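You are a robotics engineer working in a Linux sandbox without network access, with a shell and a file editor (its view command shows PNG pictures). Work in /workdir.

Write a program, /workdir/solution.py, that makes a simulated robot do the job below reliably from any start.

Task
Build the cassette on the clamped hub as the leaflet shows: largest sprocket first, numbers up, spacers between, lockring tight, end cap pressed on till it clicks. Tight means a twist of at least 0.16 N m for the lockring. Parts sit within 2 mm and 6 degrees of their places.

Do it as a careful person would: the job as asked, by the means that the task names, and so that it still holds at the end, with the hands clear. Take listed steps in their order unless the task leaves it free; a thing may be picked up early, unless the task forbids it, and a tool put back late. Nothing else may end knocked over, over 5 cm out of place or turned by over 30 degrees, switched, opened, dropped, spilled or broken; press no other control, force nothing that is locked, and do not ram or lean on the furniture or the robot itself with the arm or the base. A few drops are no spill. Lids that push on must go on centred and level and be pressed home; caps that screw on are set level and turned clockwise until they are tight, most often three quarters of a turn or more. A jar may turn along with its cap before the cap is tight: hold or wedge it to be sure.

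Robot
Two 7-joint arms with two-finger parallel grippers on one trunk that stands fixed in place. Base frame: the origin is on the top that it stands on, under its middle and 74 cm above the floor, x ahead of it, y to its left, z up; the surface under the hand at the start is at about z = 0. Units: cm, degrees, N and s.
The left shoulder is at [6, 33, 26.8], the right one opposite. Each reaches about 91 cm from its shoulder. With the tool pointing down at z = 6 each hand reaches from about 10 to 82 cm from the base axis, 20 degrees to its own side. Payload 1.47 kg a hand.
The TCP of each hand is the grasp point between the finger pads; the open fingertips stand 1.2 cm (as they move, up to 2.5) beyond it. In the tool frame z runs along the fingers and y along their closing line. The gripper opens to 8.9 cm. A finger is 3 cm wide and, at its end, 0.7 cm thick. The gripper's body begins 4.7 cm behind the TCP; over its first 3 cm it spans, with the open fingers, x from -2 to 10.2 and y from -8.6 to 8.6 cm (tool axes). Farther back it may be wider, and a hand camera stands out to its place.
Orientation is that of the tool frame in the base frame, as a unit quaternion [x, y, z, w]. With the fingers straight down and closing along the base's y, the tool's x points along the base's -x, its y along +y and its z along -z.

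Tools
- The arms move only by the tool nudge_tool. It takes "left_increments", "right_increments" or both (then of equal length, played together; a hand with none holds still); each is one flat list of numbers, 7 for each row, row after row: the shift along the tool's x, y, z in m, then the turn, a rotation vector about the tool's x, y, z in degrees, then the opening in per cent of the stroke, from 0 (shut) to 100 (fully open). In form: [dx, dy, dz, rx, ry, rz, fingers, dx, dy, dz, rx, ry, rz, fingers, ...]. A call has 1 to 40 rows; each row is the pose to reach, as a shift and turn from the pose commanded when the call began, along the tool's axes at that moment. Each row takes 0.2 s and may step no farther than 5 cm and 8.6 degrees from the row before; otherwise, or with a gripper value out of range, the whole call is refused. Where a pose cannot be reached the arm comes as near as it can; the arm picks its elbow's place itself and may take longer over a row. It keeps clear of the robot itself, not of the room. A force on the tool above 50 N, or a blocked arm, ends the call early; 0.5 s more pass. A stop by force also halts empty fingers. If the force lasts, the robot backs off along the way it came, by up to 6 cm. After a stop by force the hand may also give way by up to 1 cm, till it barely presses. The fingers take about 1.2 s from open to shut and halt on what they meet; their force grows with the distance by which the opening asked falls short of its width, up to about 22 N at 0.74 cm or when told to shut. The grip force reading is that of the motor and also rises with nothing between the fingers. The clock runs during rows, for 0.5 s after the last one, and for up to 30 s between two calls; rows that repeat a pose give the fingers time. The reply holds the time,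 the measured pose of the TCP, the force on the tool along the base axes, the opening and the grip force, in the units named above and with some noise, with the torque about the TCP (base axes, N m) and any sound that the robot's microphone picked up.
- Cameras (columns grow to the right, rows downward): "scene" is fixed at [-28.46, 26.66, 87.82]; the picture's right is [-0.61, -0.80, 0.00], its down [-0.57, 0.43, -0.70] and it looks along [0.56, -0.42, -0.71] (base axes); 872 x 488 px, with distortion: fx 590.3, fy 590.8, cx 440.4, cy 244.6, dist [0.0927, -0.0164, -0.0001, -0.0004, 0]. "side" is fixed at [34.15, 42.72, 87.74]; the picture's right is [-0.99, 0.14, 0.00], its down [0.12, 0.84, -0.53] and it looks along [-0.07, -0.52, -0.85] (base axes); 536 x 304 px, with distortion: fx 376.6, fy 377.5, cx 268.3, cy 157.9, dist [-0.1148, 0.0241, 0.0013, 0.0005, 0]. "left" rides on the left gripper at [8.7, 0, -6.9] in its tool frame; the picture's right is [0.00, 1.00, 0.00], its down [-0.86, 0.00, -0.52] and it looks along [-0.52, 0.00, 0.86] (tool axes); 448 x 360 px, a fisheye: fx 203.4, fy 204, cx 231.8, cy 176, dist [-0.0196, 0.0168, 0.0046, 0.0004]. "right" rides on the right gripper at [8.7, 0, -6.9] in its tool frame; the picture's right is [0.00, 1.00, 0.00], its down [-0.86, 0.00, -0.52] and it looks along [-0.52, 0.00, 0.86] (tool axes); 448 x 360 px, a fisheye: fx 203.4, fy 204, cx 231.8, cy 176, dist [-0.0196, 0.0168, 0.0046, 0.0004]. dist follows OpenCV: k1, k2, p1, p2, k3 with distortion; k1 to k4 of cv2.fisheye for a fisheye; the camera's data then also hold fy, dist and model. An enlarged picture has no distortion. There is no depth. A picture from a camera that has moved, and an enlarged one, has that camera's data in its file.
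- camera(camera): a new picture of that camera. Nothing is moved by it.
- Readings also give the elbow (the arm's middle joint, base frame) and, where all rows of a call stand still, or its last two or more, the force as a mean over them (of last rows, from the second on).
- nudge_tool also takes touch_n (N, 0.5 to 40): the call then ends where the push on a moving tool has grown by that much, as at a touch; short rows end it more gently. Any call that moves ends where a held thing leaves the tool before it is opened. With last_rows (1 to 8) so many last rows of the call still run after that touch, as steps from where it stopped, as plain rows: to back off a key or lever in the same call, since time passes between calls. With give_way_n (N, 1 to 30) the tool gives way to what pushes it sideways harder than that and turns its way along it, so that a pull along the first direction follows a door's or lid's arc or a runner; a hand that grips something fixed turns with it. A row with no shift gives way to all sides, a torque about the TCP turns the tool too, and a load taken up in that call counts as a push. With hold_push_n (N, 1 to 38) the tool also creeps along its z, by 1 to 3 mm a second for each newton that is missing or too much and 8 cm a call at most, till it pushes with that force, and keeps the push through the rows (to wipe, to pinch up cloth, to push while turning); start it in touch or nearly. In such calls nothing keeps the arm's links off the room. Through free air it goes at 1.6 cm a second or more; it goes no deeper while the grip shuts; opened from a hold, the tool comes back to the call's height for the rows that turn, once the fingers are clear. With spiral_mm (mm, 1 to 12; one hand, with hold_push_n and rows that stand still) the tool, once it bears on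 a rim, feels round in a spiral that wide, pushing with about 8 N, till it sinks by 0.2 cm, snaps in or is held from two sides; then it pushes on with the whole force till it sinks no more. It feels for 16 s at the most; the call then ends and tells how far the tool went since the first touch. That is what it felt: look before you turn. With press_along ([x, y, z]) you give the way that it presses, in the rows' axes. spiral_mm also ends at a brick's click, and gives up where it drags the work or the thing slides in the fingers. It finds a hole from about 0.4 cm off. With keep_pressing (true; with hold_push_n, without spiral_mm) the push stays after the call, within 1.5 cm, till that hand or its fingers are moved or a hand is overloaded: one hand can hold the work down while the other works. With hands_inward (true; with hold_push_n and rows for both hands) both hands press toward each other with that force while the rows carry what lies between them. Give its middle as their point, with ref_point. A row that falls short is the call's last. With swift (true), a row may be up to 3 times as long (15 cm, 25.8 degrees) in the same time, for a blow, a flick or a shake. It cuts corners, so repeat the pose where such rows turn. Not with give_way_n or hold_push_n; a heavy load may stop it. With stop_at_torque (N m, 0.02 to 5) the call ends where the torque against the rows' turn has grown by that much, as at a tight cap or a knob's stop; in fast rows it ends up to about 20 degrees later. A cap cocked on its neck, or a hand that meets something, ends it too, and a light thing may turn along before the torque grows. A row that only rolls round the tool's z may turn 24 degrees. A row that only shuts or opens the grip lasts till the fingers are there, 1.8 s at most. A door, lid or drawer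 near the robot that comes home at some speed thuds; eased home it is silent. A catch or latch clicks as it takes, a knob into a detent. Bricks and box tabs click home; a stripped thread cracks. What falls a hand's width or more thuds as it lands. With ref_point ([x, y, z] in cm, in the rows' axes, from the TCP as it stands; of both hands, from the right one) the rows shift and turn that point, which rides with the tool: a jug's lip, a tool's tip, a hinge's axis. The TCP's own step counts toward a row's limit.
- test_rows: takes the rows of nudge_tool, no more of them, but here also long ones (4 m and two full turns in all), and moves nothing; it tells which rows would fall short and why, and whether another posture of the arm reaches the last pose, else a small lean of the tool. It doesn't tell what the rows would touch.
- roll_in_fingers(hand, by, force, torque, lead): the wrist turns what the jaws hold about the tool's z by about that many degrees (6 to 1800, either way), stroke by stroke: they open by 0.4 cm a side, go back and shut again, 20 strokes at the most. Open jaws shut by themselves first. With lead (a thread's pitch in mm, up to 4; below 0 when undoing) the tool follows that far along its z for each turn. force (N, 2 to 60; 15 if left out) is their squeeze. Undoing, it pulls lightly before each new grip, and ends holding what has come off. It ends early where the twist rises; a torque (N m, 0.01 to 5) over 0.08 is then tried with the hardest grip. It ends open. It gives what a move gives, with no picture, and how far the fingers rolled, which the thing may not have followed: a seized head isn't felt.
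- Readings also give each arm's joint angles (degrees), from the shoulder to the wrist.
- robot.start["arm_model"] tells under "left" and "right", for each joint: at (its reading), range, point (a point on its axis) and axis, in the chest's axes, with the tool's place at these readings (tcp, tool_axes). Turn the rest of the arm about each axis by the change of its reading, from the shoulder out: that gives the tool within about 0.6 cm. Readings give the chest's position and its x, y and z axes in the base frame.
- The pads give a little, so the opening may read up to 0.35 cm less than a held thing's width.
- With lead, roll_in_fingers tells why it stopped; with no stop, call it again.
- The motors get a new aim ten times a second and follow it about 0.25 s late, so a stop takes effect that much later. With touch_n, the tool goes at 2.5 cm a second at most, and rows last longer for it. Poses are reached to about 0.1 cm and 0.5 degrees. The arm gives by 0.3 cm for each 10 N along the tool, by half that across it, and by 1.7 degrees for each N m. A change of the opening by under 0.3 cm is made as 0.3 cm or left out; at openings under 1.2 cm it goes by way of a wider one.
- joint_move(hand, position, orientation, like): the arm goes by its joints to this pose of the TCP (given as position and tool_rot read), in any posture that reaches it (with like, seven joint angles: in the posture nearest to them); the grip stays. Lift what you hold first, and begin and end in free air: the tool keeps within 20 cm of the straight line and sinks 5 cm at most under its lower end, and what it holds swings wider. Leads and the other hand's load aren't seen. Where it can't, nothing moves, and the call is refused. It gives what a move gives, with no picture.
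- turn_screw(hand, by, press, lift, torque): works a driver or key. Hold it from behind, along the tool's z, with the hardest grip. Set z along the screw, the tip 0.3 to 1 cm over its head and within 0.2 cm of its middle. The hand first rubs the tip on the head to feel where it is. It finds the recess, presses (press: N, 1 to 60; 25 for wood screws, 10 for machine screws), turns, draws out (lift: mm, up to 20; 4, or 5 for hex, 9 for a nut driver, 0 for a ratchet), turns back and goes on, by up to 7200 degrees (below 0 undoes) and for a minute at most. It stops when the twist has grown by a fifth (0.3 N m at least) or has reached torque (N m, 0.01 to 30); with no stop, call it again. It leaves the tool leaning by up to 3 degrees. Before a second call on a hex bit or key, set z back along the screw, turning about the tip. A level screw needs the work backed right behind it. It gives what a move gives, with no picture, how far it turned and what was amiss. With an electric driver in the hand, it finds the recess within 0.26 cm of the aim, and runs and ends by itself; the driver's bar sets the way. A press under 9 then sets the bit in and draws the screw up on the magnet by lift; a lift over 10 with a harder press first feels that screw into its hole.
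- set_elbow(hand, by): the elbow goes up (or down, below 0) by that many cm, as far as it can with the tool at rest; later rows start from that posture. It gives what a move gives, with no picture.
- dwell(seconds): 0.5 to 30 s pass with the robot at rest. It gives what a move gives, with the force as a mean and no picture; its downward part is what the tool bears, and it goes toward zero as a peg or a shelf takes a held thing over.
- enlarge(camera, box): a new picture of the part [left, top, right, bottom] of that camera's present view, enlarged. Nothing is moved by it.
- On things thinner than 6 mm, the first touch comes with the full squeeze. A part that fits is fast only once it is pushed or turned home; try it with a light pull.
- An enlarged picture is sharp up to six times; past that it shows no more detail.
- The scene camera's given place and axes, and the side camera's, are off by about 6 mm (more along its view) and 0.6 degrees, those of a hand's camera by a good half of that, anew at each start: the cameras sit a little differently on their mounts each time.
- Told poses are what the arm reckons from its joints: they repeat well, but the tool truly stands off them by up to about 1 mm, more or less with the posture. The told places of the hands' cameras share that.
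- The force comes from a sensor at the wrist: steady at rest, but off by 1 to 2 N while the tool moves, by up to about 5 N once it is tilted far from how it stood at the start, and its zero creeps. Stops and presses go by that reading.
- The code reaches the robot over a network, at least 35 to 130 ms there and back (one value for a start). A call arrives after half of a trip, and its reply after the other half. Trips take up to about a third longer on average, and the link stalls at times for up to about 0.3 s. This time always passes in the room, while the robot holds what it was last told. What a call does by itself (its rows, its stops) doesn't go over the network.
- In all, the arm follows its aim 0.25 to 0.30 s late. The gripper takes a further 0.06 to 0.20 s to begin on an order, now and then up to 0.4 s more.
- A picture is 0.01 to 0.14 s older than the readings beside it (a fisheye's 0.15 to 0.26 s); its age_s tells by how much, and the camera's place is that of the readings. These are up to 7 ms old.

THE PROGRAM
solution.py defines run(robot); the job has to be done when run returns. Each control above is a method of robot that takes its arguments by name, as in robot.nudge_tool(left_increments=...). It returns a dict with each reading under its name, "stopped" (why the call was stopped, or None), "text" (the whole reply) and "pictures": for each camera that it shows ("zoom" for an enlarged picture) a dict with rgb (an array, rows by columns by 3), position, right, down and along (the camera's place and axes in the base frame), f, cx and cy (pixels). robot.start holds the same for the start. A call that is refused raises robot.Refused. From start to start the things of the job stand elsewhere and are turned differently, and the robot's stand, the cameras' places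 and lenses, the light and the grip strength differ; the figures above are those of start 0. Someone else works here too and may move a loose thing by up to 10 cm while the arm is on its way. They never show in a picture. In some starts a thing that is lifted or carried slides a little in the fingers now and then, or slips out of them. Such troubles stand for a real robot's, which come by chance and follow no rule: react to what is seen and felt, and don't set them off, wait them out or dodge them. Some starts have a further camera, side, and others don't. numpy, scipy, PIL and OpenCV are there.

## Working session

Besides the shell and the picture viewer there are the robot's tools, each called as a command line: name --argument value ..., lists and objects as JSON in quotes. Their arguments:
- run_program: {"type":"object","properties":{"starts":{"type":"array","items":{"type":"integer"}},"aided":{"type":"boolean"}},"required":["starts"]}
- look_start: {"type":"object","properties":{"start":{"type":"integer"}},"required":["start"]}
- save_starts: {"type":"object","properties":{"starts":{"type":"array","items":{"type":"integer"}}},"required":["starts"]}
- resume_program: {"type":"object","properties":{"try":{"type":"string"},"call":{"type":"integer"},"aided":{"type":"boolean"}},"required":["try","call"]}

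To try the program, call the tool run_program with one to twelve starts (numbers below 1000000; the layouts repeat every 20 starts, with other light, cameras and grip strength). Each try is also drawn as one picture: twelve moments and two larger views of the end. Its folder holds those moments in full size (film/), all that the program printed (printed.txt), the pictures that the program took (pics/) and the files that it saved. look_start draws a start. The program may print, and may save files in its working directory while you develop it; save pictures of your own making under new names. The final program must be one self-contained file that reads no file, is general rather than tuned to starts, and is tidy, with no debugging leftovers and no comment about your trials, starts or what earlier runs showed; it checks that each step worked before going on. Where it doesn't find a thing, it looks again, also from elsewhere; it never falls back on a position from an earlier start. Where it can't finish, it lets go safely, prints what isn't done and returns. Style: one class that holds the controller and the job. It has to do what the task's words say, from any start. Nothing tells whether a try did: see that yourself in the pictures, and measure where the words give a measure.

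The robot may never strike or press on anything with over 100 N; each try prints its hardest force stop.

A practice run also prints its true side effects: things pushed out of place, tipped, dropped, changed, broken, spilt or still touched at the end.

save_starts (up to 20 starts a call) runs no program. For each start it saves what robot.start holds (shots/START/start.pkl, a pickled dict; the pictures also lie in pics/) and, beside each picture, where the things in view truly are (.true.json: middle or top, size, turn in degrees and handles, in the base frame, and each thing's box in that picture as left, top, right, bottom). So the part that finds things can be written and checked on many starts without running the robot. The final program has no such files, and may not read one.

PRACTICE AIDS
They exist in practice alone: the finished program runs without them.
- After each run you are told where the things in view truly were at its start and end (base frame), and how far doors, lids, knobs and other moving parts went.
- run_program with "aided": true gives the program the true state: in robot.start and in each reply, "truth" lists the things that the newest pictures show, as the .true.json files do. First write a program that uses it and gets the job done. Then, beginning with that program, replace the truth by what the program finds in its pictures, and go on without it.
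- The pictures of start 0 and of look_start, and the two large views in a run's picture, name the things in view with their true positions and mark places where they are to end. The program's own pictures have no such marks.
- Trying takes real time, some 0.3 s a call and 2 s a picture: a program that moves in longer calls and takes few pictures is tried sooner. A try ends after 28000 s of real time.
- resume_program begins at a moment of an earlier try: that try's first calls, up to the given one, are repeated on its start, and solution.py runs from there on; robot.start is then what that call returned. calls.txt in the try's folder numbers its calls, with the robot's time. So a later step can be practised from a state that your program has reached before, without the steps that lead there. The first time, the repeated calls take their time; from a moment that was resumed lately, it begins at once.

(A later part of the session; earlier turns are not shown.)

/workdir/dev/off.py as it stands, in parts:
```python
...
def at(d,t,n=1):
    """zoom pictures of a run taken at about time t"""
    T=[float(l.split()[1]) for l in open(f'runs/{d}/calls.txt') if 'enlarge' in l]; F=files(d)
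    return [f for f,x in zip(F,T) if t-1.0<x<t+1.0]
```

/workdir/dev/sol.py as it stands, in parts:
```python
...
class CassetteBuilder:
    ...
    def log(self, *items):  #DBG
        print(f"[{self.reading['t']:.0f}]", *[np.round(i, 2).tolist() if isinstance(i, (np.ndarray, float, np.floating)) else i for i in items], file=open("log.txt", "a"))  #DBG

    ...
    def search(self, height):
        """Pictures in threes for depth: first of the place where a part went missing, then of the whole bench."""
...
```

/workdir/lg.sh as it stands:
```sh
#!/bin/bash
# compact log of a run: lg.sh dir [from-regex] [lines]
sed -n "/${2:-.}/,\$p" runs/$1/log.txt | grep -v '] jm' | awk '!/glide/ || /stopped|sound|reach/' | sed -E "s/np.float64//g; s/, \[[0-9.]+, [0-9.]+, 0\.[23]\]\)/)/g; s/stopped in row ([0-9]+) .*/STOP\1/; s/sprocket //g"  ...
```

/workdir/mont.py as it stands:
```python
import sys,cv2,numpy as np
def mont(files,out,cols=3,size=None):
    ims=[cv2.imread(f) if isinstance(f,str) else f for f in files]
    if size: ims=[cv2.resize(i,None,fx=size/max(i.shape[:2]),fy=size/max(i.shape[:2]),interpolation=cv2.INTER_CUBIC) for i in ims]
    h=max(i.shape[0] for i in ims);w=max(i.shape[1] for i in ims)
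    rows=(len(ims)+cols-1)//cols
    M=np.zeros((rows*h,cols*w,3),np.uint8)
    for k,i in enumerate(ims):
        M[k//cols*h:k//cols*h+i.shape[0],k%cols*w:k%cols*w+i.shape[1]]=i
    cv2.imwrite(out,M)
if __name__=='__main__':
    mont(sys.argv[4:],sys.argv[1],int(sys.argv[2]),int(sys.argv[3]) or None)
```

View /workdir/runs/046_start264/film.png

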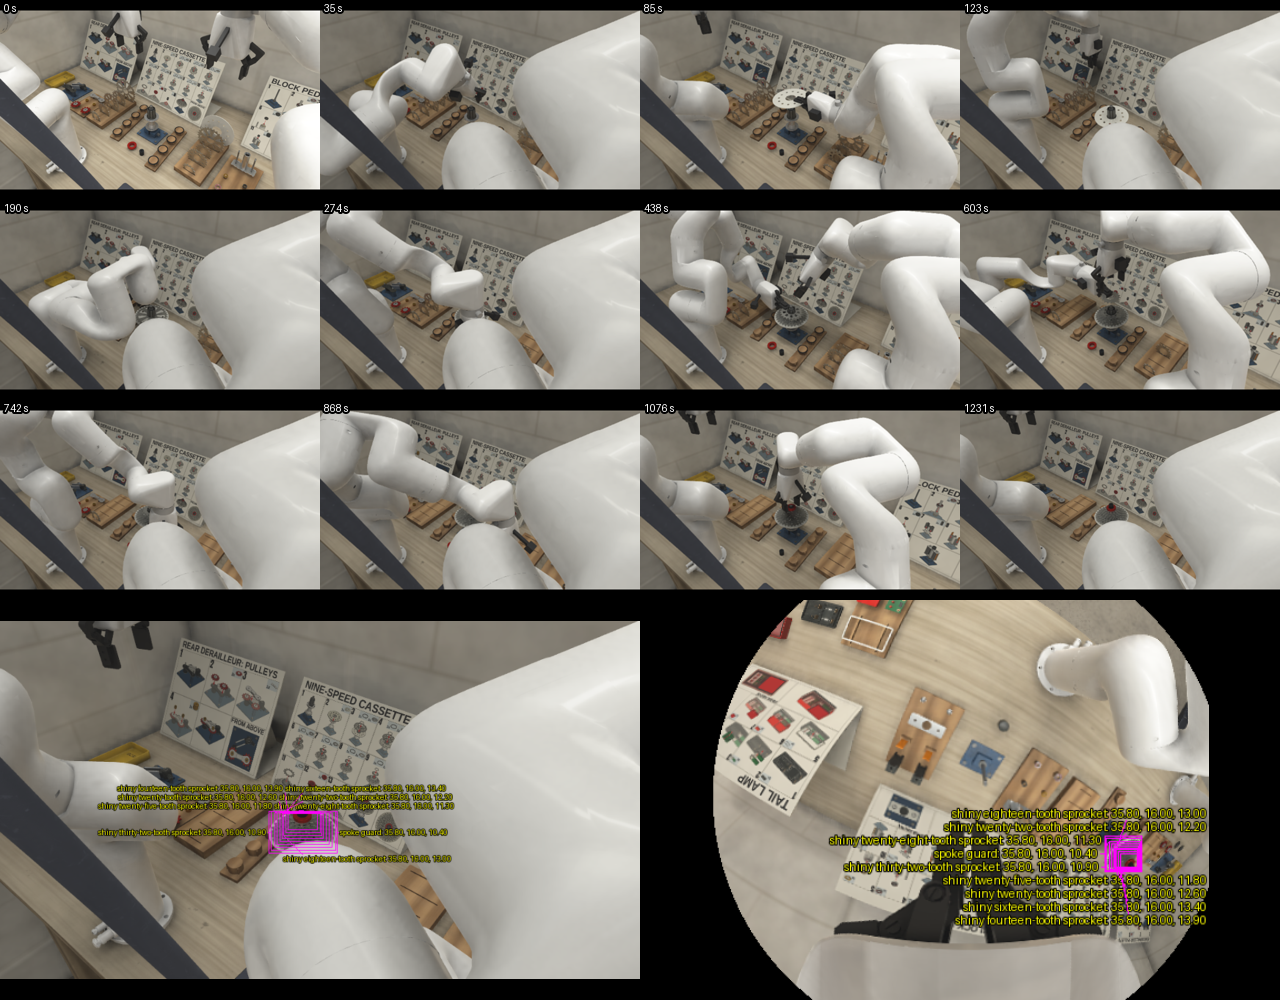

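```bash
cd /workdir; grep -E '^\[(64[7-9]|65[0-9]|66[0-2])\]' runs/046_start265/log.txt | cut -c1-260; echo; grep -E '^\[(76[6-9]|77[0-9]|78[0-3])\]' runs/046_start268/log.txt | cut -c1-260; echo; grep -h 'left the tool' runs/04[3-6]*/calls.txt | head -3 | cut -c1-300; grep -c . runs/046_start265/calls.txt; grep -l 'LOST' runs/*/log.txt | tr '\n' ' '
```

```text
[647] in hand 7 slide [0.0, -0.06, -0.05] [0.1, 0.12, -0.08] 0.55
[647] glide right [30.77, -9.11, 22.61] err [0.01, -0.03, -0.02] w 8.4 F [0.2, 0.3, 0.5]  []
[649] glide right [30.77, -9.11, 22.61] err [-0.0, -0.02, 0.01] w 6.91 F [-0.3, 0.3, 1.1]  []
[651] glide left [32.36, -6.43, 21.26] err [0.03, 0.01, -0.03] w 0.81 F [0.3, -0.9, 0.2]  []
[652] glide left [34.37, -2.95, 21.62] err [-0.03, 0.02, 0.01] w 0.81 F [0.5, -0.9, -0.2]  []
[654] jm left [25.55, 46.69, 44.29] [-35.0, -40.0, 0.0, 115.0, 0.0, 105.0, 120.0] dq 1.0 None
[657] in hand 7 slide [0.01, 0.02, 0.0] [0.09, 0.01, 0.08] 0.65
[657] stack [0.08, 0.03, 0.09] 0.44
[657] glide right [30.79, -8.98, 18.58] err [0.02, 0.0, 1.91] w 5.21 F [0.6, 0.9, 0.4] stopped in row 2 (right hand): the held thing left the tool; the comma []
[659] LOST right [30.81, -8.98, 20.49] 5.21 stopped in row 2 (right hand): the held thing left the tool; the commanded pose is now the measured one 
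[659] TROUBLE 16-tooth sprocket the right hand has lost its part
[659] glide right [30.7, -9.18, 26.49] err [0.02, -0.02, 0.07] w 1.55 F [-0.1, 0.4, 0.4]  []
[661] jm right [25.55, -46.69, 44.29] [-35.0, -40.0, 0.0, 115.0, 0.0, 105.0, -34.0] dq 1.4 None
[662] STEP 16-tooth sprocket
[662] send {'left': 0, 'right': 0}
[662] glide left [25.55, 46.69, 44.29] err [0.04, 0.04, -0.01] w 8.87 F [0.0, -0.8, -0.2]  []

[766] in hand 8 slide [-0.0, 0.03, -0.02] [-0.12, 0.04, 0.17] 0.65
[766] glide right [25.74, 0.34, 22.78] err [-0.0, -0.01, -0.02] w 7.63 F [-0.1, -0.2, 0.4]  []
[768] glide right [25.74, 0.34, 22.78] err [-0.0, 0.0, 0.0] w 6.08 F [-0.4, -0.4, 0.5]  []
[770] glide left [27.24, 3.49, 21.26] err [0.05, 0.02, -0.0] w 0.79 F [0.5, -1.2, 0.2]  []
[772] glide left [29.06, 6.63, 21.58] err [0.0, 0.04, 0.01] w 0.79 F [0.7, -1.4, 0.2]  []
[773] jm left [25.55, 46.69, 44.29] [-35.0, -40.0, 0.0, 115.0, 0.0, 105.0, -25.1] dq 1.6 None
[777] in hand 8 slide [0.02, -0.02, -0.0] [-0.06, 0.12, -0.15] 0.61
[777] stack [0.05, -0.01, 0.09] 0.4
[777] glide right [25.88, 0.93, 18.75] err [-0.04, 0.01, 0.06] w 4.0 F [-0.3, -0.4, 0.4] stopped in row 3 (right hand): the held thing left the tool; the comma []
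[779] LOST right [25.84, 0.94, 18.81] 4.0 stopped in row 3 (right hand): the held thing left the tool; the commanded pose is now the measured one 
[779] TROUBLE 14-tooth sprocket the right hand has lost its part
[779] glide right [25.84, 0.94, 24.81] err [-0.05, 0.03, 0.03] w 1.55 F [-0.1, 0.1, 0.3]  []
[781] jm right [25.55, -46.69, 44.29] [-35.0, -40.0, 0.0, 115.0, 0.0, 105.0, -5.9] dq 0.2 None
[783] STEP 14-tooth sprocket
[783] send {'left': 0, 'right': 0}
[783] glide left [25.55, 46.69, 44.29] err [0.0, 0.0, 0.02] w 8.89 F [0.4, 0.2, 0.2]  []

642
runs/036_start202/log.txt runs/036_start204/log.txt runs/036_start205/log.txt runs/037_start206/log.txt runs/037_start211/log.txt runs/037_start214/log.txt runs/037_start216/log.txt runs/043_start235/log.txt runs/043_start240/log.txt runs/045_start247/log.txt runs/046_start265/log.txt runs/046_start268/log.txt 
```

```bash
cd /workdir; for d in runs/046_*; do echo $d $(grep -E 'twists|press 15.3|press 16.7' $d/log.txt | sed -E 's/None//; s/^\[[0-9]+\] //' | tr '\n' ' '); done; for s in 264 267 272; do ./lg.sh 046_start$s 'STEP end cap' 14 200; done
```

```text
runs/046_start264 twists [0.36, 0.32, 0.27, 0.23] press 15.3 0.06 press 16.7 -0.06
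runs/046_start265
runs/046_start266 twists [0.41, 0.36, 0.33, 0.28] press 15.3 -0.01 press 16.7 0.0
runs/046_start267 twists [0.19, 0.25, 0.3, 0.26] press 15.3 -0.04 press 16.7 0.01
runs/046_start268
runs/046_start269 twists [0.29, 0.29, 0.4, 0.34] press 15.3 0.02 press 16.7 0.12
runs/046_start270 twists [0.3, 0.3, 0.26, 0.24] press 15.3 0.09 press 16.7 -0.01
runs/046_start271 twists [0.3, 0.42, 0.36, 0.29] press 15.3 0.0 press 16.7 0.03
runs/046_start272 twists [0.21, 0.19, 0.15, 0.13] twists [0.23, 0.26, 0.23, 0.23] press 15.3 0.01 press 16.7 0.02
runs/046_start273 twists [0.26, 0.29, 0.28, 0.29] press 15.3 -0.02 press 16.7 0.09
runs/046_start274 twists [0.25, 0.26, 0.24, 0.35] press 15.3 -0.04 press 16.7 -0.06
runs/046_start275 twists [0.29, 0.25, 0.24, 0.3] press 15.3 -0.01 press 16.7 -0.04
[1155] STEP end cap
[1155] send {'left': 0, 'right': 0}
[1162] loose end cap [([24.5, 11.1, -0.3], 1.0), ([28.0, -1.8, 1.8], 0.27), ([36.2, 8.5, 1.9], 0.29), ([40.1, 8.9, 1.9], 0.31), ([32.4, -1.8, 1.9], 0.21)]
[1162] send {'left': 100, 'right': 100}
[1173] take end cap left -25 220 [23.62, 10.79, 2.0] [-1.3, -1.3, 0.0] 0.0
[1173] take end cap left -25 220 [26.58, 11.94, 3.03] [1.66, -0.15, 1.03] 0.15
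[1173] take end cap left -25 220 [26.15, 14.01, 4.09] [1.23, 1.92, 2.09] 0.21
[1173] take end cap left -25 220 [24.92, 10.4, 0.7] [0.0, -1.69, -1.3] 0.0
[1173] take end cap left -25 220 [23.36, 13.83, -0.6] [-1.56, 1.73, -2.6] 0.0
[1173] TROUBLE end cap the end cap is not where it was seen
[1180] STEP end cap
[1180] send {'left': 0, 'right': 0}
[1185] loose end cap [([20.5, 17.8, -0.6], 1.0), ([36.1, 23.0, 2.4], 0.33), ([45.8, 36.4, 2.1], 0.23), ([30.8, 36.3, 2.2], 0.21), ([40.5, 23.1, 1.2], 0.27)]
[1185] send {'left': 115, 'right': 23}
[1140] STEP end cap
[1140] send {'left': 0, 'right': 0}
[1146] loose end cap [([23.0, 11.8, 0.2], 1.0), ([21.8, -0.9, 1.8], 0.29), ([35.9, 8.8, 2.2], 0.4), ([39.2, 7.8, 1.9], 0.33), ([41.8, -1.8, 1.8], 0.31)]
[1146] send {'left': 134, 'right': 138}
[1154] take end cap left 0 240 [24.47, 13.23, 2.0] [1.08, 0.65, 0.0] 0.0
[1154] take end cap left 0 240 [24.06, 12.45, 3.0] [0.67, -0.13, 1.0] 0.0
[1154] take end cap left 0 240 [24.67, 13.35, 3.99] [1.28, 0.77, 1.99] 0.08
[1154] take end cap left 0 240 [24.94, 13.99, 0.7] [1.55, 1.41, -1.3] 0.0
[1154] take end cap left 0 240 [25.47, 13.8, -0.6] [2.08, 1.21, -2.6] 0.0
[1154] TROUBLE end cap the end cap is not where it was seen
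[1161] STEP end cap
[1161] send {'left': 0, 'right': 0}
[1165] loose end cap [([45.0, 27.4, 2.2], 0.33), ([36.5, 23.5, 2.6], 0.29), ([42.3, 33.7, 1.8], 0.31), ([40.5, 22.9, 1.2], 0.35), ([27.9, 18.2, 1.3], 0.54)]
[1165] send {'left': 0, 'right': 0}
[1084] STEP end cap
[1084] send {'left': 0, 'right': 0}
[1091] loose end cap [([27.6, -6.6, 0.7], 0.73), ([25.4, -22.8, 1.8], 0.29), ([35.7, -22.7, 1.9], 0.19), ([36.3, -11.3, 2.2], 0.27), ([52.3, -11.2, 1.7], 0.48)]
[1091] send {'left': 167, 'right': 188}
[1099] take end cap left 45 0 [27.84, -6.15, 1.36] [0.13, -0.01, -0.64] 0.4
[1099] take end cap left 45 0 [27.66, -6.14, 2.11] [-0.04, -0.01, 0.11] 0.81
[1099] take end cap left 45 0 [27.66, -6.14, 2.13] [-0.04, -0.01, 0.13] 0.79
[1099] take end cap left 45 0 [28.05, -6.17, 0.48] [0.34, -0.03, -1.52] 0.48
[1099] take end cap left 45 0 [28.06, -6.15, 0.41] [0.35, -0.02, -1.59] 0.42
[1099] TROUBLE end cap the end cap is not where it was seen
[1104] STEP end cap
[1104] send {'left': 0, 'right': 0}
[1110] loose end cap [([27.5, -5.9, 1.0], 1.0), ([37.7, 4.2, 2.0], 0.31), ([52.7, -9.8, 0.6], 0.58), ([39.4, 3.7, 1.9], 0.38), ([21.7, 7.1, 2.4], 0.31)]
[1110] send {'left': 165, 'right': 180}
```

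```bash
cd /workdir; python3 - <<'E'
import re,glob
for d in sorted(glob.glob('runs/046_*')+glob.glob('runs/043_*')):
    L=open(d+'/log.txt').read().split('\n'); out=[]
    for i,l in enumerate(L):
        m=re.search(r'in hand ([6-9]) slide (\[.*?\]) (\[.*?\])',l)
        if m and 'glide' in L[i+1] and 'glide' in L[i+2] and 'glide' in L[i+3]:
            w=re.search(r' w ([\d.]+) F (\[.*?\])',L[i+2]); 
            nxt=[x for x in L[i+3:i+14] if 'in hand' in x]
            if float(w[1])>5 and float(w[1])<8: out.append(f"{m[1]}:{w[1]}")
    print(d[5:],' '.join(out))
E
for d in 036_start202 036_start204 036_start205 037_start206 037_start211 037_start214 037_start216 043_start235 043_start240; do echo $d $(grep -E 'STEP|LOST' runs/$d/log.txt | grep -B1 -m1 LOST | cut -c1-110 | tr '\n' ' '); done
```

```text
043_start232 6:7.72 7:6.86 8:6.08 9:5.26
043_start233 6:7.72 7:6.9 8:6.08 9:5.26
043_start234 6:7.72 7:6.92 8:6.08 9:5.28
043_start235 
043_start236 6:7.71 7:6.93 8:6.12 9:5.28
043_start237 6:7.73 7:6.93 8:6.12 9:5.32
043_start238 6:7.73 7:6.92 8:6.1 9:5.29
043_start239 6:7.73 7:6.89 8:6.13 9:5.29
043_start240 
043_start241 6:7.7 7:6.88 8:6.07 9:5.29
043_start242 6:7.72 7:6.88 8:6.08 9:5.33
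043_start243 6:7.71 7:6.91 8:6.08 9:5.28
046_start264 6:7.71 7:6.92 8:6.08 9:5.28
046_start265 6:7.72 7:6.91
046_start266 6:7.72 7:6.86 8:6.08 9:5.26
046_start267 6:7.72 7:6.91 8:6.08 9:5.28
046_start268 6:7.67 7:6.91 8:6.08
046_start269 6:7.71 7:6.91 8:6.08 9:5.28
046_start270 6:7.72 7:6.93 8:6.07 9:5.28
046_start271 6:7.72 7:6.89 8:6.13 9:5.29
046_start272 6:7.73 7:6.93 8:6.09 9:5.27
046_start273 6:7.71 7:6.88 8:6.08 9:5.28
046_start274 6:7.73 7:6.91 8:6.12 9:5.28
046_start275 6:7.71 7:6.88 8:6.11 9:5.28
036_start202 [195] STEP 32-tooth sprocket [227] LOST left [29.69, 6.43, 23.89] 0.0 stopped (left hand): the held thing left the tool; the commanded pose
036_start204 [56] STEP spoke guard [73] LOST right [48.04, -8.36, 22.12] 0.0 stopped in row 7 (right hand): the held thing left the tool; the com
036_start205 [1834] STEP end cap [1853] LOST left [21.86, -10.22, 3.52] 0.0 None
037_start206 [102] STEP 32-tooth sprocket [277] LOST left [35.59, 15.94, 20.29] 2.48 stopped in row 2 (left hand): the held thing left the tool; the com
037_start211 [107] STEP 32-tooth sprocket [354] LOST left [18.6, -9.49, 5.15] 2.35 stopped in row 3 (left hand): the held thing left the tool; the comma
037_start214 [137] STEP 32-tooth sprocket [329] LOST left [16.84, -14.21, 2.88] 0.0 stopped in row 1 (left hand): the held thing left the tool; the comm
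037_start216 [106] STEP 32-tooth sprocket [280] LOST left [17.02, -14.07, 2.7] 0.0 None
043_start235 [52] STEP spoke guard [74] LOST right [43.12, -13.98, 20.84] 0.0 stopped in row 5 (right hand): the held thing left the tool; the co
043_start240 [108] STEP 32-tooth sprocket [125] LOST left [37.32, 15.72, 20.05] 0.0 stopped in row 5 (left hand): the held thing left the tool; the comm
```

```bash
cd /workdir; tail -n 420 runs/046_start265/calls.txt | grep -nE ' 65[0-9]\.| 66[0-2]\.' | cut -c1-220; ls runs/046_start265/pics | wc -l; sed -n 1,3p runs/046_start265/calls.txt | cut -c1-200; cat dev/off.py | head -60
```

```text
287:509 650.7 s nudge_tool
288:510 652.0 s nudge_tool
289:511 653.9 s nudge_tool
290:512 657.2 s joint_move
291:513 657.3 s enlarge
292:514 657.5 s enlarge
293:515 658.9 s nudge_tool
294:516 660.7 s nudge_tool
295:517 662.5 s joint_move
208
1 1.4 s nudge_tool
2 2.2 s nudge_tool
3 4.1 s joint_move
import sys,glob,json,pickle,time,os; sys.path.insert(0,'/workdir/dev'); sys.path.insert(0,'/workdir'); os.chdir('/workdir')
os.system('cat src/p*.py > dev/sol.py')
from sol import *
from true import TRUE
from mont import mont
np.set_printoptions(precision=2,suppress=True,linewidth=200)
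class Fake:
    class Refused(Exception): pass
    def __init__(s,n): s.start=pickle.load(open(f'shots/{n%20}/start.pkl','rb'))
def ctl(n=0):
    c=CassetteBuilder(Fake(n)); c.log=lambda *a: print(*[np.round(i,2) if isinstance(i,(float,np.ndarray)) else i for i in a]); return c
def pic(f,hand='left'):
    j=json.load(open(f[:-4]+'.json')); j['rgb']=cv2.imread(f)[:,:,::-1].copy(); p=CassetteBuilder.develop(hand,j); p['rgb']=j['rgb']; p['file']=f; return p
def files(d): return sorted(glob.glob(f'runs/{d}/pics/*_zoom.png'),key=lambda f:int(os.path.basename(f).split('_')[0]))
def draw(c,p,shapes,k=2,col=(0,255,0)):
    im=cv2.resize(p['rgb'][:,:,::-1],None,fx=k,fy=k,interpolation=cv2.INTER_CUBIC)
    for s in shapes:
        for a,b in (c.project(p,s)+.5)*k-.5:
            if np.isfinite([a,b]).all() and np.abs([a,b]).max()<1e4:
                a,b=a*.75+b*.25,a*.25+b*.75; cv2.line(im,tuple(int(v*16) for v in a),tuple(int(v*16) for v in b),col,1,cv2.LINE_AA,4)
    return im
def state(run,name):
    s=pickle.load(open(f'runs/{run}/{name}.pkl','rb')); c=ctl(0); c.robot.start=s.pop('first'); c.__dict__.update(s); c.reading=s['last']; return c
def why(c,hand,track,width,n=150):
    for m,(p,ax) in enumerate(track):
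        q=c.rng.uniform([-120, -70, -120, 40, -170, 0, -170], [120, 90, 120, 170, 170, 150, 170],(n,7))
        q,ok=c.inverse(hand,p,ax,q,50); q=q[ok]
        q=q[np.minimum(q - JOINT_RANGE[:, 0], JOINT_RANGE[:, 1] - q).min(1)>13] if len(q) else q
        if not len(q): print('  ',m,'no ik'); continue
        g=c.clearance(hand,q,width,m>0,REST); b=g.argmax(); ce,r,link=c.balls(hand,q[b],width); k=(link>=2)&((link<8)|(m==0))
        bx=[]
        for middle,axes,half in c.boxes:
            out=np.abs((ce[0,k]-middle)@axes)-half; bx.append((np.linalg.norm(np.maximum(out,0),axis=1)+np.minimum(out.max(1),0)-r[k]).min())
        print('  ',m,len(q),g[b].round(1),q[b].round(),'col',drum_gap(ce[:,link>=3],r[link>=3],COLUMNS).round(1),'drums',drum_gap(ce[:,k],r[k],c.drums()).round(1),'box',np.round(bx,1))

def at(d,t,n=1):
    """zoom pictures of a run taken at about time t"""
    T=[float(l.split()[1]) for l in open(f'runs/{d}/calls.txt') if 'enlarge' in l]; F=files(d)
    return [f for f,x in zip(F,T) if t-1.0<x<t+1.0]
```

```bash
cd /workdir; python3 - <<'E'
import re,glob,numpy as np
for d in sorted(glob.glob('runs/046_*')+glob.glob('runs/043_*')):
    L=open(d+'/log.txt').read().split('\n'); out=[]
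    for i,l in enumerate(L):
        m=re.search(r'\[(\d+)\] in hand (.*?) slide (\[.*?\]) (\[.*?\])',l)
        if m:
            s=np.array(eval(m[3])); r=np.array(eval(m[4]))
            if np.linalg.norm(s)>0.28 or np.abs(r).max()>5: out.append(f"{m[2][:4]}:{np.round(s,1).tolist()}/{np.abs(r).max():.0f}".replace(' ',''))
        if 'LOST' in l: out.append('LOST')
    print(d[5:],' '.join(out)[:330])
E
```

```text
043_start232 1:[-0.3,0.0,0.5]/2 3:[-0.3,0.0,0.2]/1 lock:[-0.1,0.0,0.7]/1 end:[0.2,0.2,-0.1]/13
043_start233 
043_start234 end:[-0.0,0.0,0.0]/21
043_start235 LOST
043_start236 4:[-0.0,-0.4,0.0]/7
043_start237 
043_start238 4:[-0.0,0.3,0.0]/4 spac:[0.1,0.0,-0.0]/8
043_start239 
043_start240 LOST
043_start241 end:[0.2,-0.0,-0.3]/19
043_start242 0:[-0.1,0.0,-0.2]/1 6:[-0.0,-0.0,-0.3]/0
043_start243 4:[0.0,-0.3,-0.0]/5 5:[0.0,-0.2,-0.0]/6 lock:[-0.1,-0.1,0.3]/3
046_start264 spac:[0.0,-0.0,-0.7]/1 6:[-0.6,0.1,0.4]/4
046_start265 LOST
046_start266 
046_start267 4:[0.0,-0.4,0.0]/7 lock:[0.5,0.0,-0.4]/2 end:[-0.3,-0.0,0.3]/2
046_start268 1:[-0.4,0.0,0.0]/2 3:[-0.4,-0.0,0.1]/3 spac:[0.0,-0.0,-0.4]/1 8:[0.3,0.0,0.4]/0 LOST LOST LOST LOST
046_start269 spac:[1.2,-0.0,-1.0]/0
046_start270 5:[0.1,-0.0,-0.2]/1 6:[-0.2,0.1,-0.2]/1 7:[0.2,-0.0,-0.2]/1 9:[-0.3,0.1,-0.1]/1
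046_start271 
046_start272 
046_start273 
046_start274 
046_start275 2:[-0.3,-0.0,0.2]/4 4:[-0.1,0.0,0.9]/1 4:[0.0,0.2,0.0]/5 5:[0.0,0.2,0.0]/6 7:[0.2,0.1,-0.6]/8 7:[-0.4,-0.2,2.6]/2 end:[-0.4,0.1,0.2]/18
```

```bash
cd /workdir; for s in 265 268 264 271; do echo "== $s"; grep 'in hand' runs/046_start$s/log.txt | sed -E 's/in hand //; s/slide //; s/, /,/g' | awk '{print $1,$2,$3,$4}' | tr '\n' ';' | cut -c1-1900; echo; done
```

```text
== 265
[83] 0 [-0.2,0.04,0.01] [0.14,0.09,-0.14];[85] 0 [-0.02,0.0,0.02] [-0.06,-0.0,-0.0];[135] 1 [-0.21,-0.02,0.03] [0.69,0.27,0.02];[138] 1 [0.01,0.02,-0.01] [-0.06,-0.04,0.01];[183] spacer [-0.07,-0.14,0.01] [-0.37,0.3];[224] 2 [0.01,-0.02,-0.1] [0.4,0.32,-0.35];[227] 2 [-0.03,0.04,0.01] [0.58,-0.11,-0.64];[273] spacer [-0.03,-0.02,0.04] [0.57,-0.3];[308] 3 [-0.05,-0.03,-0.23] [-0.85,-0.23,-0.83];[310] 3 [0.01,0.01,0.02] [0.16,-0.07,0.8];[351] spacer [-0.04,-0.02,0.1] [-0.31,-0.72];[388] 4 [-0.19,0.02,-0.03] [1.41,0.34,0.62];[391] 4 [-0.0,-0.1,-0.0] [-3.2,-0.07,0.92];[435] spacer [-0.01,0.06,0.07] [-0.31,0.23];[473] 5 [-0.22,-0.0,-0.04] [1.62,0.1,0.81];[476] 5 [0.0,0.0,-0.0] [-2.92,0.02,-0.13];[520] spacer [-0.09,-0.02,0.04] [0.91,0.2];[555] 6 [-0.16,-0.03,-0.08] [0.39,-0.05,-0.21];[558] 6 [-0.02,0.06,-0.04] [-0.03,0.01,0.16];[567] 6 [0.01,0.01,0.01] [-0.13,-0.16,-0.0];[570] 6 [-0.05,-0.01,-0.01] [0.19,0.08,0.15];[613] spacer [-0.03,0.06,0.05] [0.23,0.01];[645] 7 [0.05,-0.02,0.0] [-0.21,-0.04,0.07];[647] 7 [0.0,-0.06,-0.05] [0.1,0.12,-0.08];[657] 7 [0.01,0.02,0.0] [0.09,0.01,0.08];

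== 268
[91] 0 [-0.07,0.08,0.1] [0.46,-0.7,0.06];[93] 0 [-0.02,-0.02,-0.01] [-0.03,0.01,-0.0];[142] 1 [-0.43,0.03,0.02] [-0.44,-2.02,-0.27];[145] 1 [0.01,0.03,-0.03] [0.05,-0.08,0.1];[198] spacer [-0.03,-0.05,0.04] [-0.64,-0.37];[239] 2 [-0.18,-0.02,-0.12] [-0.33,-0.14,-0.66];[242] 2 [0.03,0.2,0.01] [-0.42,0.32,-3.62];[285] spacer [-0.05,-0.05,0.06] [0.1,-0.98];[340] 3 [-0.39,-0.05,0.06] [-1.35,-3.05,-0.08];[343] 3 [0.02,0.04,-0.01] [0.02,0.15,0.01];[388] spacer [-0.0,0.05,-0.02] [-0.71,-0.75];[427] 4 [-0.08,0.03,0.03] [1.4,-0.31,1.18];[429] 4 [0.03,-0.06,0.0] [-3.29,-0.05,-1.43];[474] spacer [0.04,-0.12,0.02] [-1.03,0.17];[509] 5 [-0.04,0.03,-0.11] [1.41,0.21,-1.66];[512] 5 [-0.02,-0.04,0.01] [-2.94,0.08,1.31];[554] spacer [-0.04,-0.07,-0.17] [-4.13,-0.21];[587] 6 [-0.08,0.09,-0.12] [0.33,-0.05,0.1];[589] 6 [0.01,-0.04,-0.01] [-0.16,0.13,-0.34];[598] 6 [0.05,0.01,-0.07] [-0.65,-0.26,-0.33];[601] 6 [-0.06,0.02,0.04] [0.67,0.4,0.27];[641] spacer [0.04,-0.03,-0.45] [-0.31,0.73];[677] 7 [-0.08,-0.05,0.02] [-0.21,0.47,0.48];[679] 7 [-0.03,0.12,-0.11] [0.25,0.09,0.22];[688] 7 [-0.02,-0.01,0.04] [0.17,-0.04,0.28];[691] 7 [-0.03,0.01,0.01] [-0.23,0.02,-0.25];[729] spacer [-0.13,-0.04,0.04] [0.38,-0.43];[764] 8 [0.28,0.03,0.35] [-0.04,-0.1,0.23];[766] 8 [-0.0,0.03,-0.02] [-0.12,0.04,0.17];[777] 8 [0.02,-0.02,-0.0] [-0.06,0.12,-0.15];

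== 264
[91] 0 [0.06,-0.04,-0.01] [-0.43,-0.15,-0.17];[94] 0 [0.03,0.01,-0.01] [-0.04,-0.03,0.07];[147] 1 [0.05,-0.0,-0.04] [-0.68,0.32,-0.33];[150] 1 [0.01,-0.0,-0.0] [0.11,-0.02,-0.03];[198] spacer [-0.04,0.1,0.09] [-0.52,-0.04];[234] 2 [0.0,-0.06,-0.02] [-0.6,0.29,-0.58];[236] 2 [0.01,-0.03,0.03] [-0.34,-0.0,0.98];[290] spacer [0.0,-0.05,-0.71] [-0.73,0.17];[327] 3 [0.18,-0.09,0.07] [-1.35,0.42,0.65];[330] 3 [-0.01,0.04,-0.02] [0.24,0.09,-1.25];[374] spacer [-0.06,-0.04,0.02] [-0.4,0.68];[413] 4 [0.15,-0.06,-0.01] [-1.8,0.11,0.75];[416] 4 [-0.06,0.21,0.06] [4.52,0.02,1.89];[482] spacer [-0.03,-0.02,0.1] [0.69,-0.35];[517] 5 [-0.17,0.09,0.03] [1.99,-0.19,0.0];[520] 5 [0.02,-0.1,0.03] [-3.38,0.02,-0.1];[562] spacer [-0.01,-0.05,0.05] [0.24,0.56];[603] 6 [-0.65,0.12,0.38] [0.33,4.47,0.47];[606] 6 [-0.03,-0.05,-0.05] [0.02,-0.14,-0.23];[616] 6 [-0.03,-0.01,-0.05] [0.08,-0.23,-0.05];[618] 6 [-0.01,-0.01,0.03] [0.15,0.09,0.09];[659] spacer [-0.06,-0.01,0.01] [0.07,0.2];[698] 7 [-0.04,0.08,0.02] [0.22,-0.04,0.56];[701] 7 [-0.02,0.02,-0.04] [-0.12,-0.22,-0.46];[711] 7 [-0.02,-0.03,-0.02] [0.22,-0.19,-0.14];[714] 7 [-0.03,-0.0,0.05] [-0.2,0.17,0.02];[757] spacer [0.07,-0.06,-0.03] [-0.62,-0.29];[794] 8 [-0.15,0.02,0.05] [-0.39,-0.4,-0.06];[796] 8 [0.01,0.04,-0.02] [0.49,-0.1,-0.07];[806] 8 [0.04,-0.01,0.03] [-0.02,-0.08,-0.17];[809] 8 [-0.04,-0.02,0.02] [0.08,0.1,-0.0];[854] spacer [0.06,-0.13,-0.05] [0.17,-0.2];[891] 9 [-0.18,0.1,-0.03] [-0.06,-0.18,-0.27];[894] 9 [0.03,0.02,0.02] [-0.08,0.5,0.82];[903] 9 [0.02,0.01,0.03] [0.68,0.02,0.52];[906] 9 [-0.04,-0.02,0.03] [-0.05,-0.02,-0.02];[959] lockring [0.0,-0.02,0.13] [1.87,0.83];[1212] end cap [-0.12,-0.01,-0.07];

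== 271
[88] 0 [0.15,0.07,-0.11] [0.06,0.47,0.24];[91] 0 [-0.01,-0.03,-0.01] [0.04,-0.0,0.12];[139] 1 [0.05,-0.06,0.04] [0.2,-0.44,0.1];[142] 1 [-0.01,-0.01,0.01] [0.15,-0.04,-0.03];[188] spacer [-0.02,-0.04,-0.09] [0.68,0.24];[223] 2 [0.22,0.02,-0.09] [0.22,0.42,0.0];[225] 2 [0.0,0.05,-0.03] [0.48,-0.2,-0.57];[267] spacer [0.02,-0.09,0.02] [-0.38,-0.29];[301] 3 [0.01,-0.05,0.02] [0.66,-0.05,0.35];[304] 3 [-0.01,0.01,0.01] [0.21,-0.02,0.04];[346] spacer [0.01,-0.04,0.04] [0.47,0.09];[380] 4 [0.01,-0.03,-0.02] [1.14,-0.34,0.21];[383] 4 [0.01,-0.1,0.02] [1.85,0.06,0.77];[426] spacer [-0.07,-0.04,0.06] [0.82,-0.31];[459] 5 [0.19,0.08,-0.12] [1.14,0.2,-0.81];[462] 5 [-0.0,-0.09,0.01] [-1.9,0.22,3.19];[507] spacer [-0.02,-0.07,0.03] [0.7,0.24];[540] 6 [-0.09,-0.07,-0.14] [-0.33,-0.22,0.02];[543] 6 [0.0,-0.06,-0.03] [0.14,-0.02,0.17];[553] 6 [0.03,0.0,0.02] [0.01,-0.17,-0.06];[556] 6 [-0.03,0.03,-0.01] [-0.41,0.05,-0.05];[595] spacer [-0.06,0.03,0.07] [-0.36,-0.69];[626] 7 [0.0,-0.09,0.03] [-0.24,-0.12,0.15];[629] 7 [-0.04,0.11,-0.06] [0.51,-0.04,-0.03];[639] 7 [0.02,0.03,0.03] [-0.2,-0.5,-0.02];[642] 7 [-0.02,-0.05,0.01] [0.02,0.4,0.08];[682] spacer [0.0,0.19,0.08] [0.14,0.08];[719] 8 [-0.15,-0.09,-0.08] [0.01,-0.03,0.68];[721] 8 [0.02,-0.01,0.0] [-0.12,0.08,-0.2];[730] 8 [-0.04,0.01,0.05] [0.08,-0.24,-0.1];[733] 8 [-0.01,-0.06,-0.02] [0.29,0.08,0.01];[770] spacer [-0.02,0.15,0.11] [-0.26,0.69];[801] 9 [-0.07,-0.03,0.1] [0.1,0.29,0.59];[804] 9 [0.0,0.01,-0.01] [-0.02,0.15,-0.32];[814] 9 [-0.02,-0.02,0.02] [0.14,-0.11,0.08];[817] 9 [0.01,0.03,-0.02] [-0.07,0.37,0.06];[861] lockring [-0.08,0.02,0.05] [0.13,-0.3];[1083] end cap [0.01,-0.04,-0.1];
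```

```bash
cd /workdir; grep -E 'take (lockring|end cap)|in hand (lockring|end)' runs/046_start271/log.txt runs/046_start272/log.txt| cut -c1-150; python3 - <<'E'
import sys; sys.path.insert(0,'dev')
from off import *
import re
F=[]
for d in ('046_start271','046_start272'):
    ts=sorted({int(re.match(r'\[(\d+)',l)[1]) for l in open(f'runs/{d}/log.txt') if re.search('take (lockring|end cap)|in hand (lockring|end)',l)})
    for t in ts: F+=at(d,t)[:1]
print(F)
os.system('python3 mont.py v/a.png 5 300 '+' '.join(F))
E
```

```text
runs/046_start271/log.txt:[845] take lockring left 0 100 [19.3, -0.57, 1.47] [0.02, 0.18, 0.07] 0.92
runs/046_start271/log.txt:[861] in hand lockring slide [-0.08, 0.02, 0.05] [0.13, -0.3] 1.0
runs/046_start271/log.txt:[1070] take end cap right -15 140 [24.43, 8.94, 1.86] [0.29, -0.01, -0.14] 1.0
runs/046_start271/log.txt:[1083] in hand end cap slide [0.01, -0.04, -0.1] [-1.14, 0.01] 0.92
runs/046_start272/log.txt:[858] take lockring right 0 120 [23.6, -1.03, 1.44] [-0.09, 0.14, 0.04] 0.98
runs/046_start272/log.txt:[871] in hand lockring slide [-0.13, 0.02, 0.1] [-0.64, -0.25] 1.0
runs/046_start272/log.txt:[1099] take end cap left 45 0 [27.84, -6.15, 1.36] [0.13, -0.01, -0.64] 0.4
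runs/046_start272/log.txt:[1099] take end cap left 45 0 [27.66, -6.14, 2.11] [-0.04, -0.01, 0.11] 0.81
runs/046_start272/log.txt:[1099] take end cap left 45 0 [27.66, -6.14, 2.13] [-0.04, -0.01, 0.13] 0.79
runs/046_start272/log.txt:[1099] take end cap left 45 0 [28.05, -6.17, 0.48] [0.34, -0.03, -1.52] 0.48
runs/046_start272/log.txt:[1099] take end cap left 45 0 [28.06, -6.15, 0.41] [0.35, -0.02, -1.59] 0.42
runs/046_start272/log.txt:[1120] take end cap left -35 180 [27.71, -6.23, 1.94] [0.06, -0.08, -0.06] 0.81
runs/046_start272/log.txt:[1133] in hand end cap slide [0.06, -0.1, -0.14] [-0.61, -0.28] 0.83
['runs/046_start271/pics/731_zoom.png', 'runs/046_start271/pics/743_zoom.png', 'runs/046_start271/pics/792_zoom.png', 'runs/046_start271/pics/804_zoom.png', 'runs/046_start272/pics/759_zoom.png', 'runs/046_start272/pics/772_zoom.png', 'runs/046_start272/pics/830_zoom.png', 'runs/046_start272/pics/845_zoom.png', 'runs/046_start272/pics/857_zoom.png']
```

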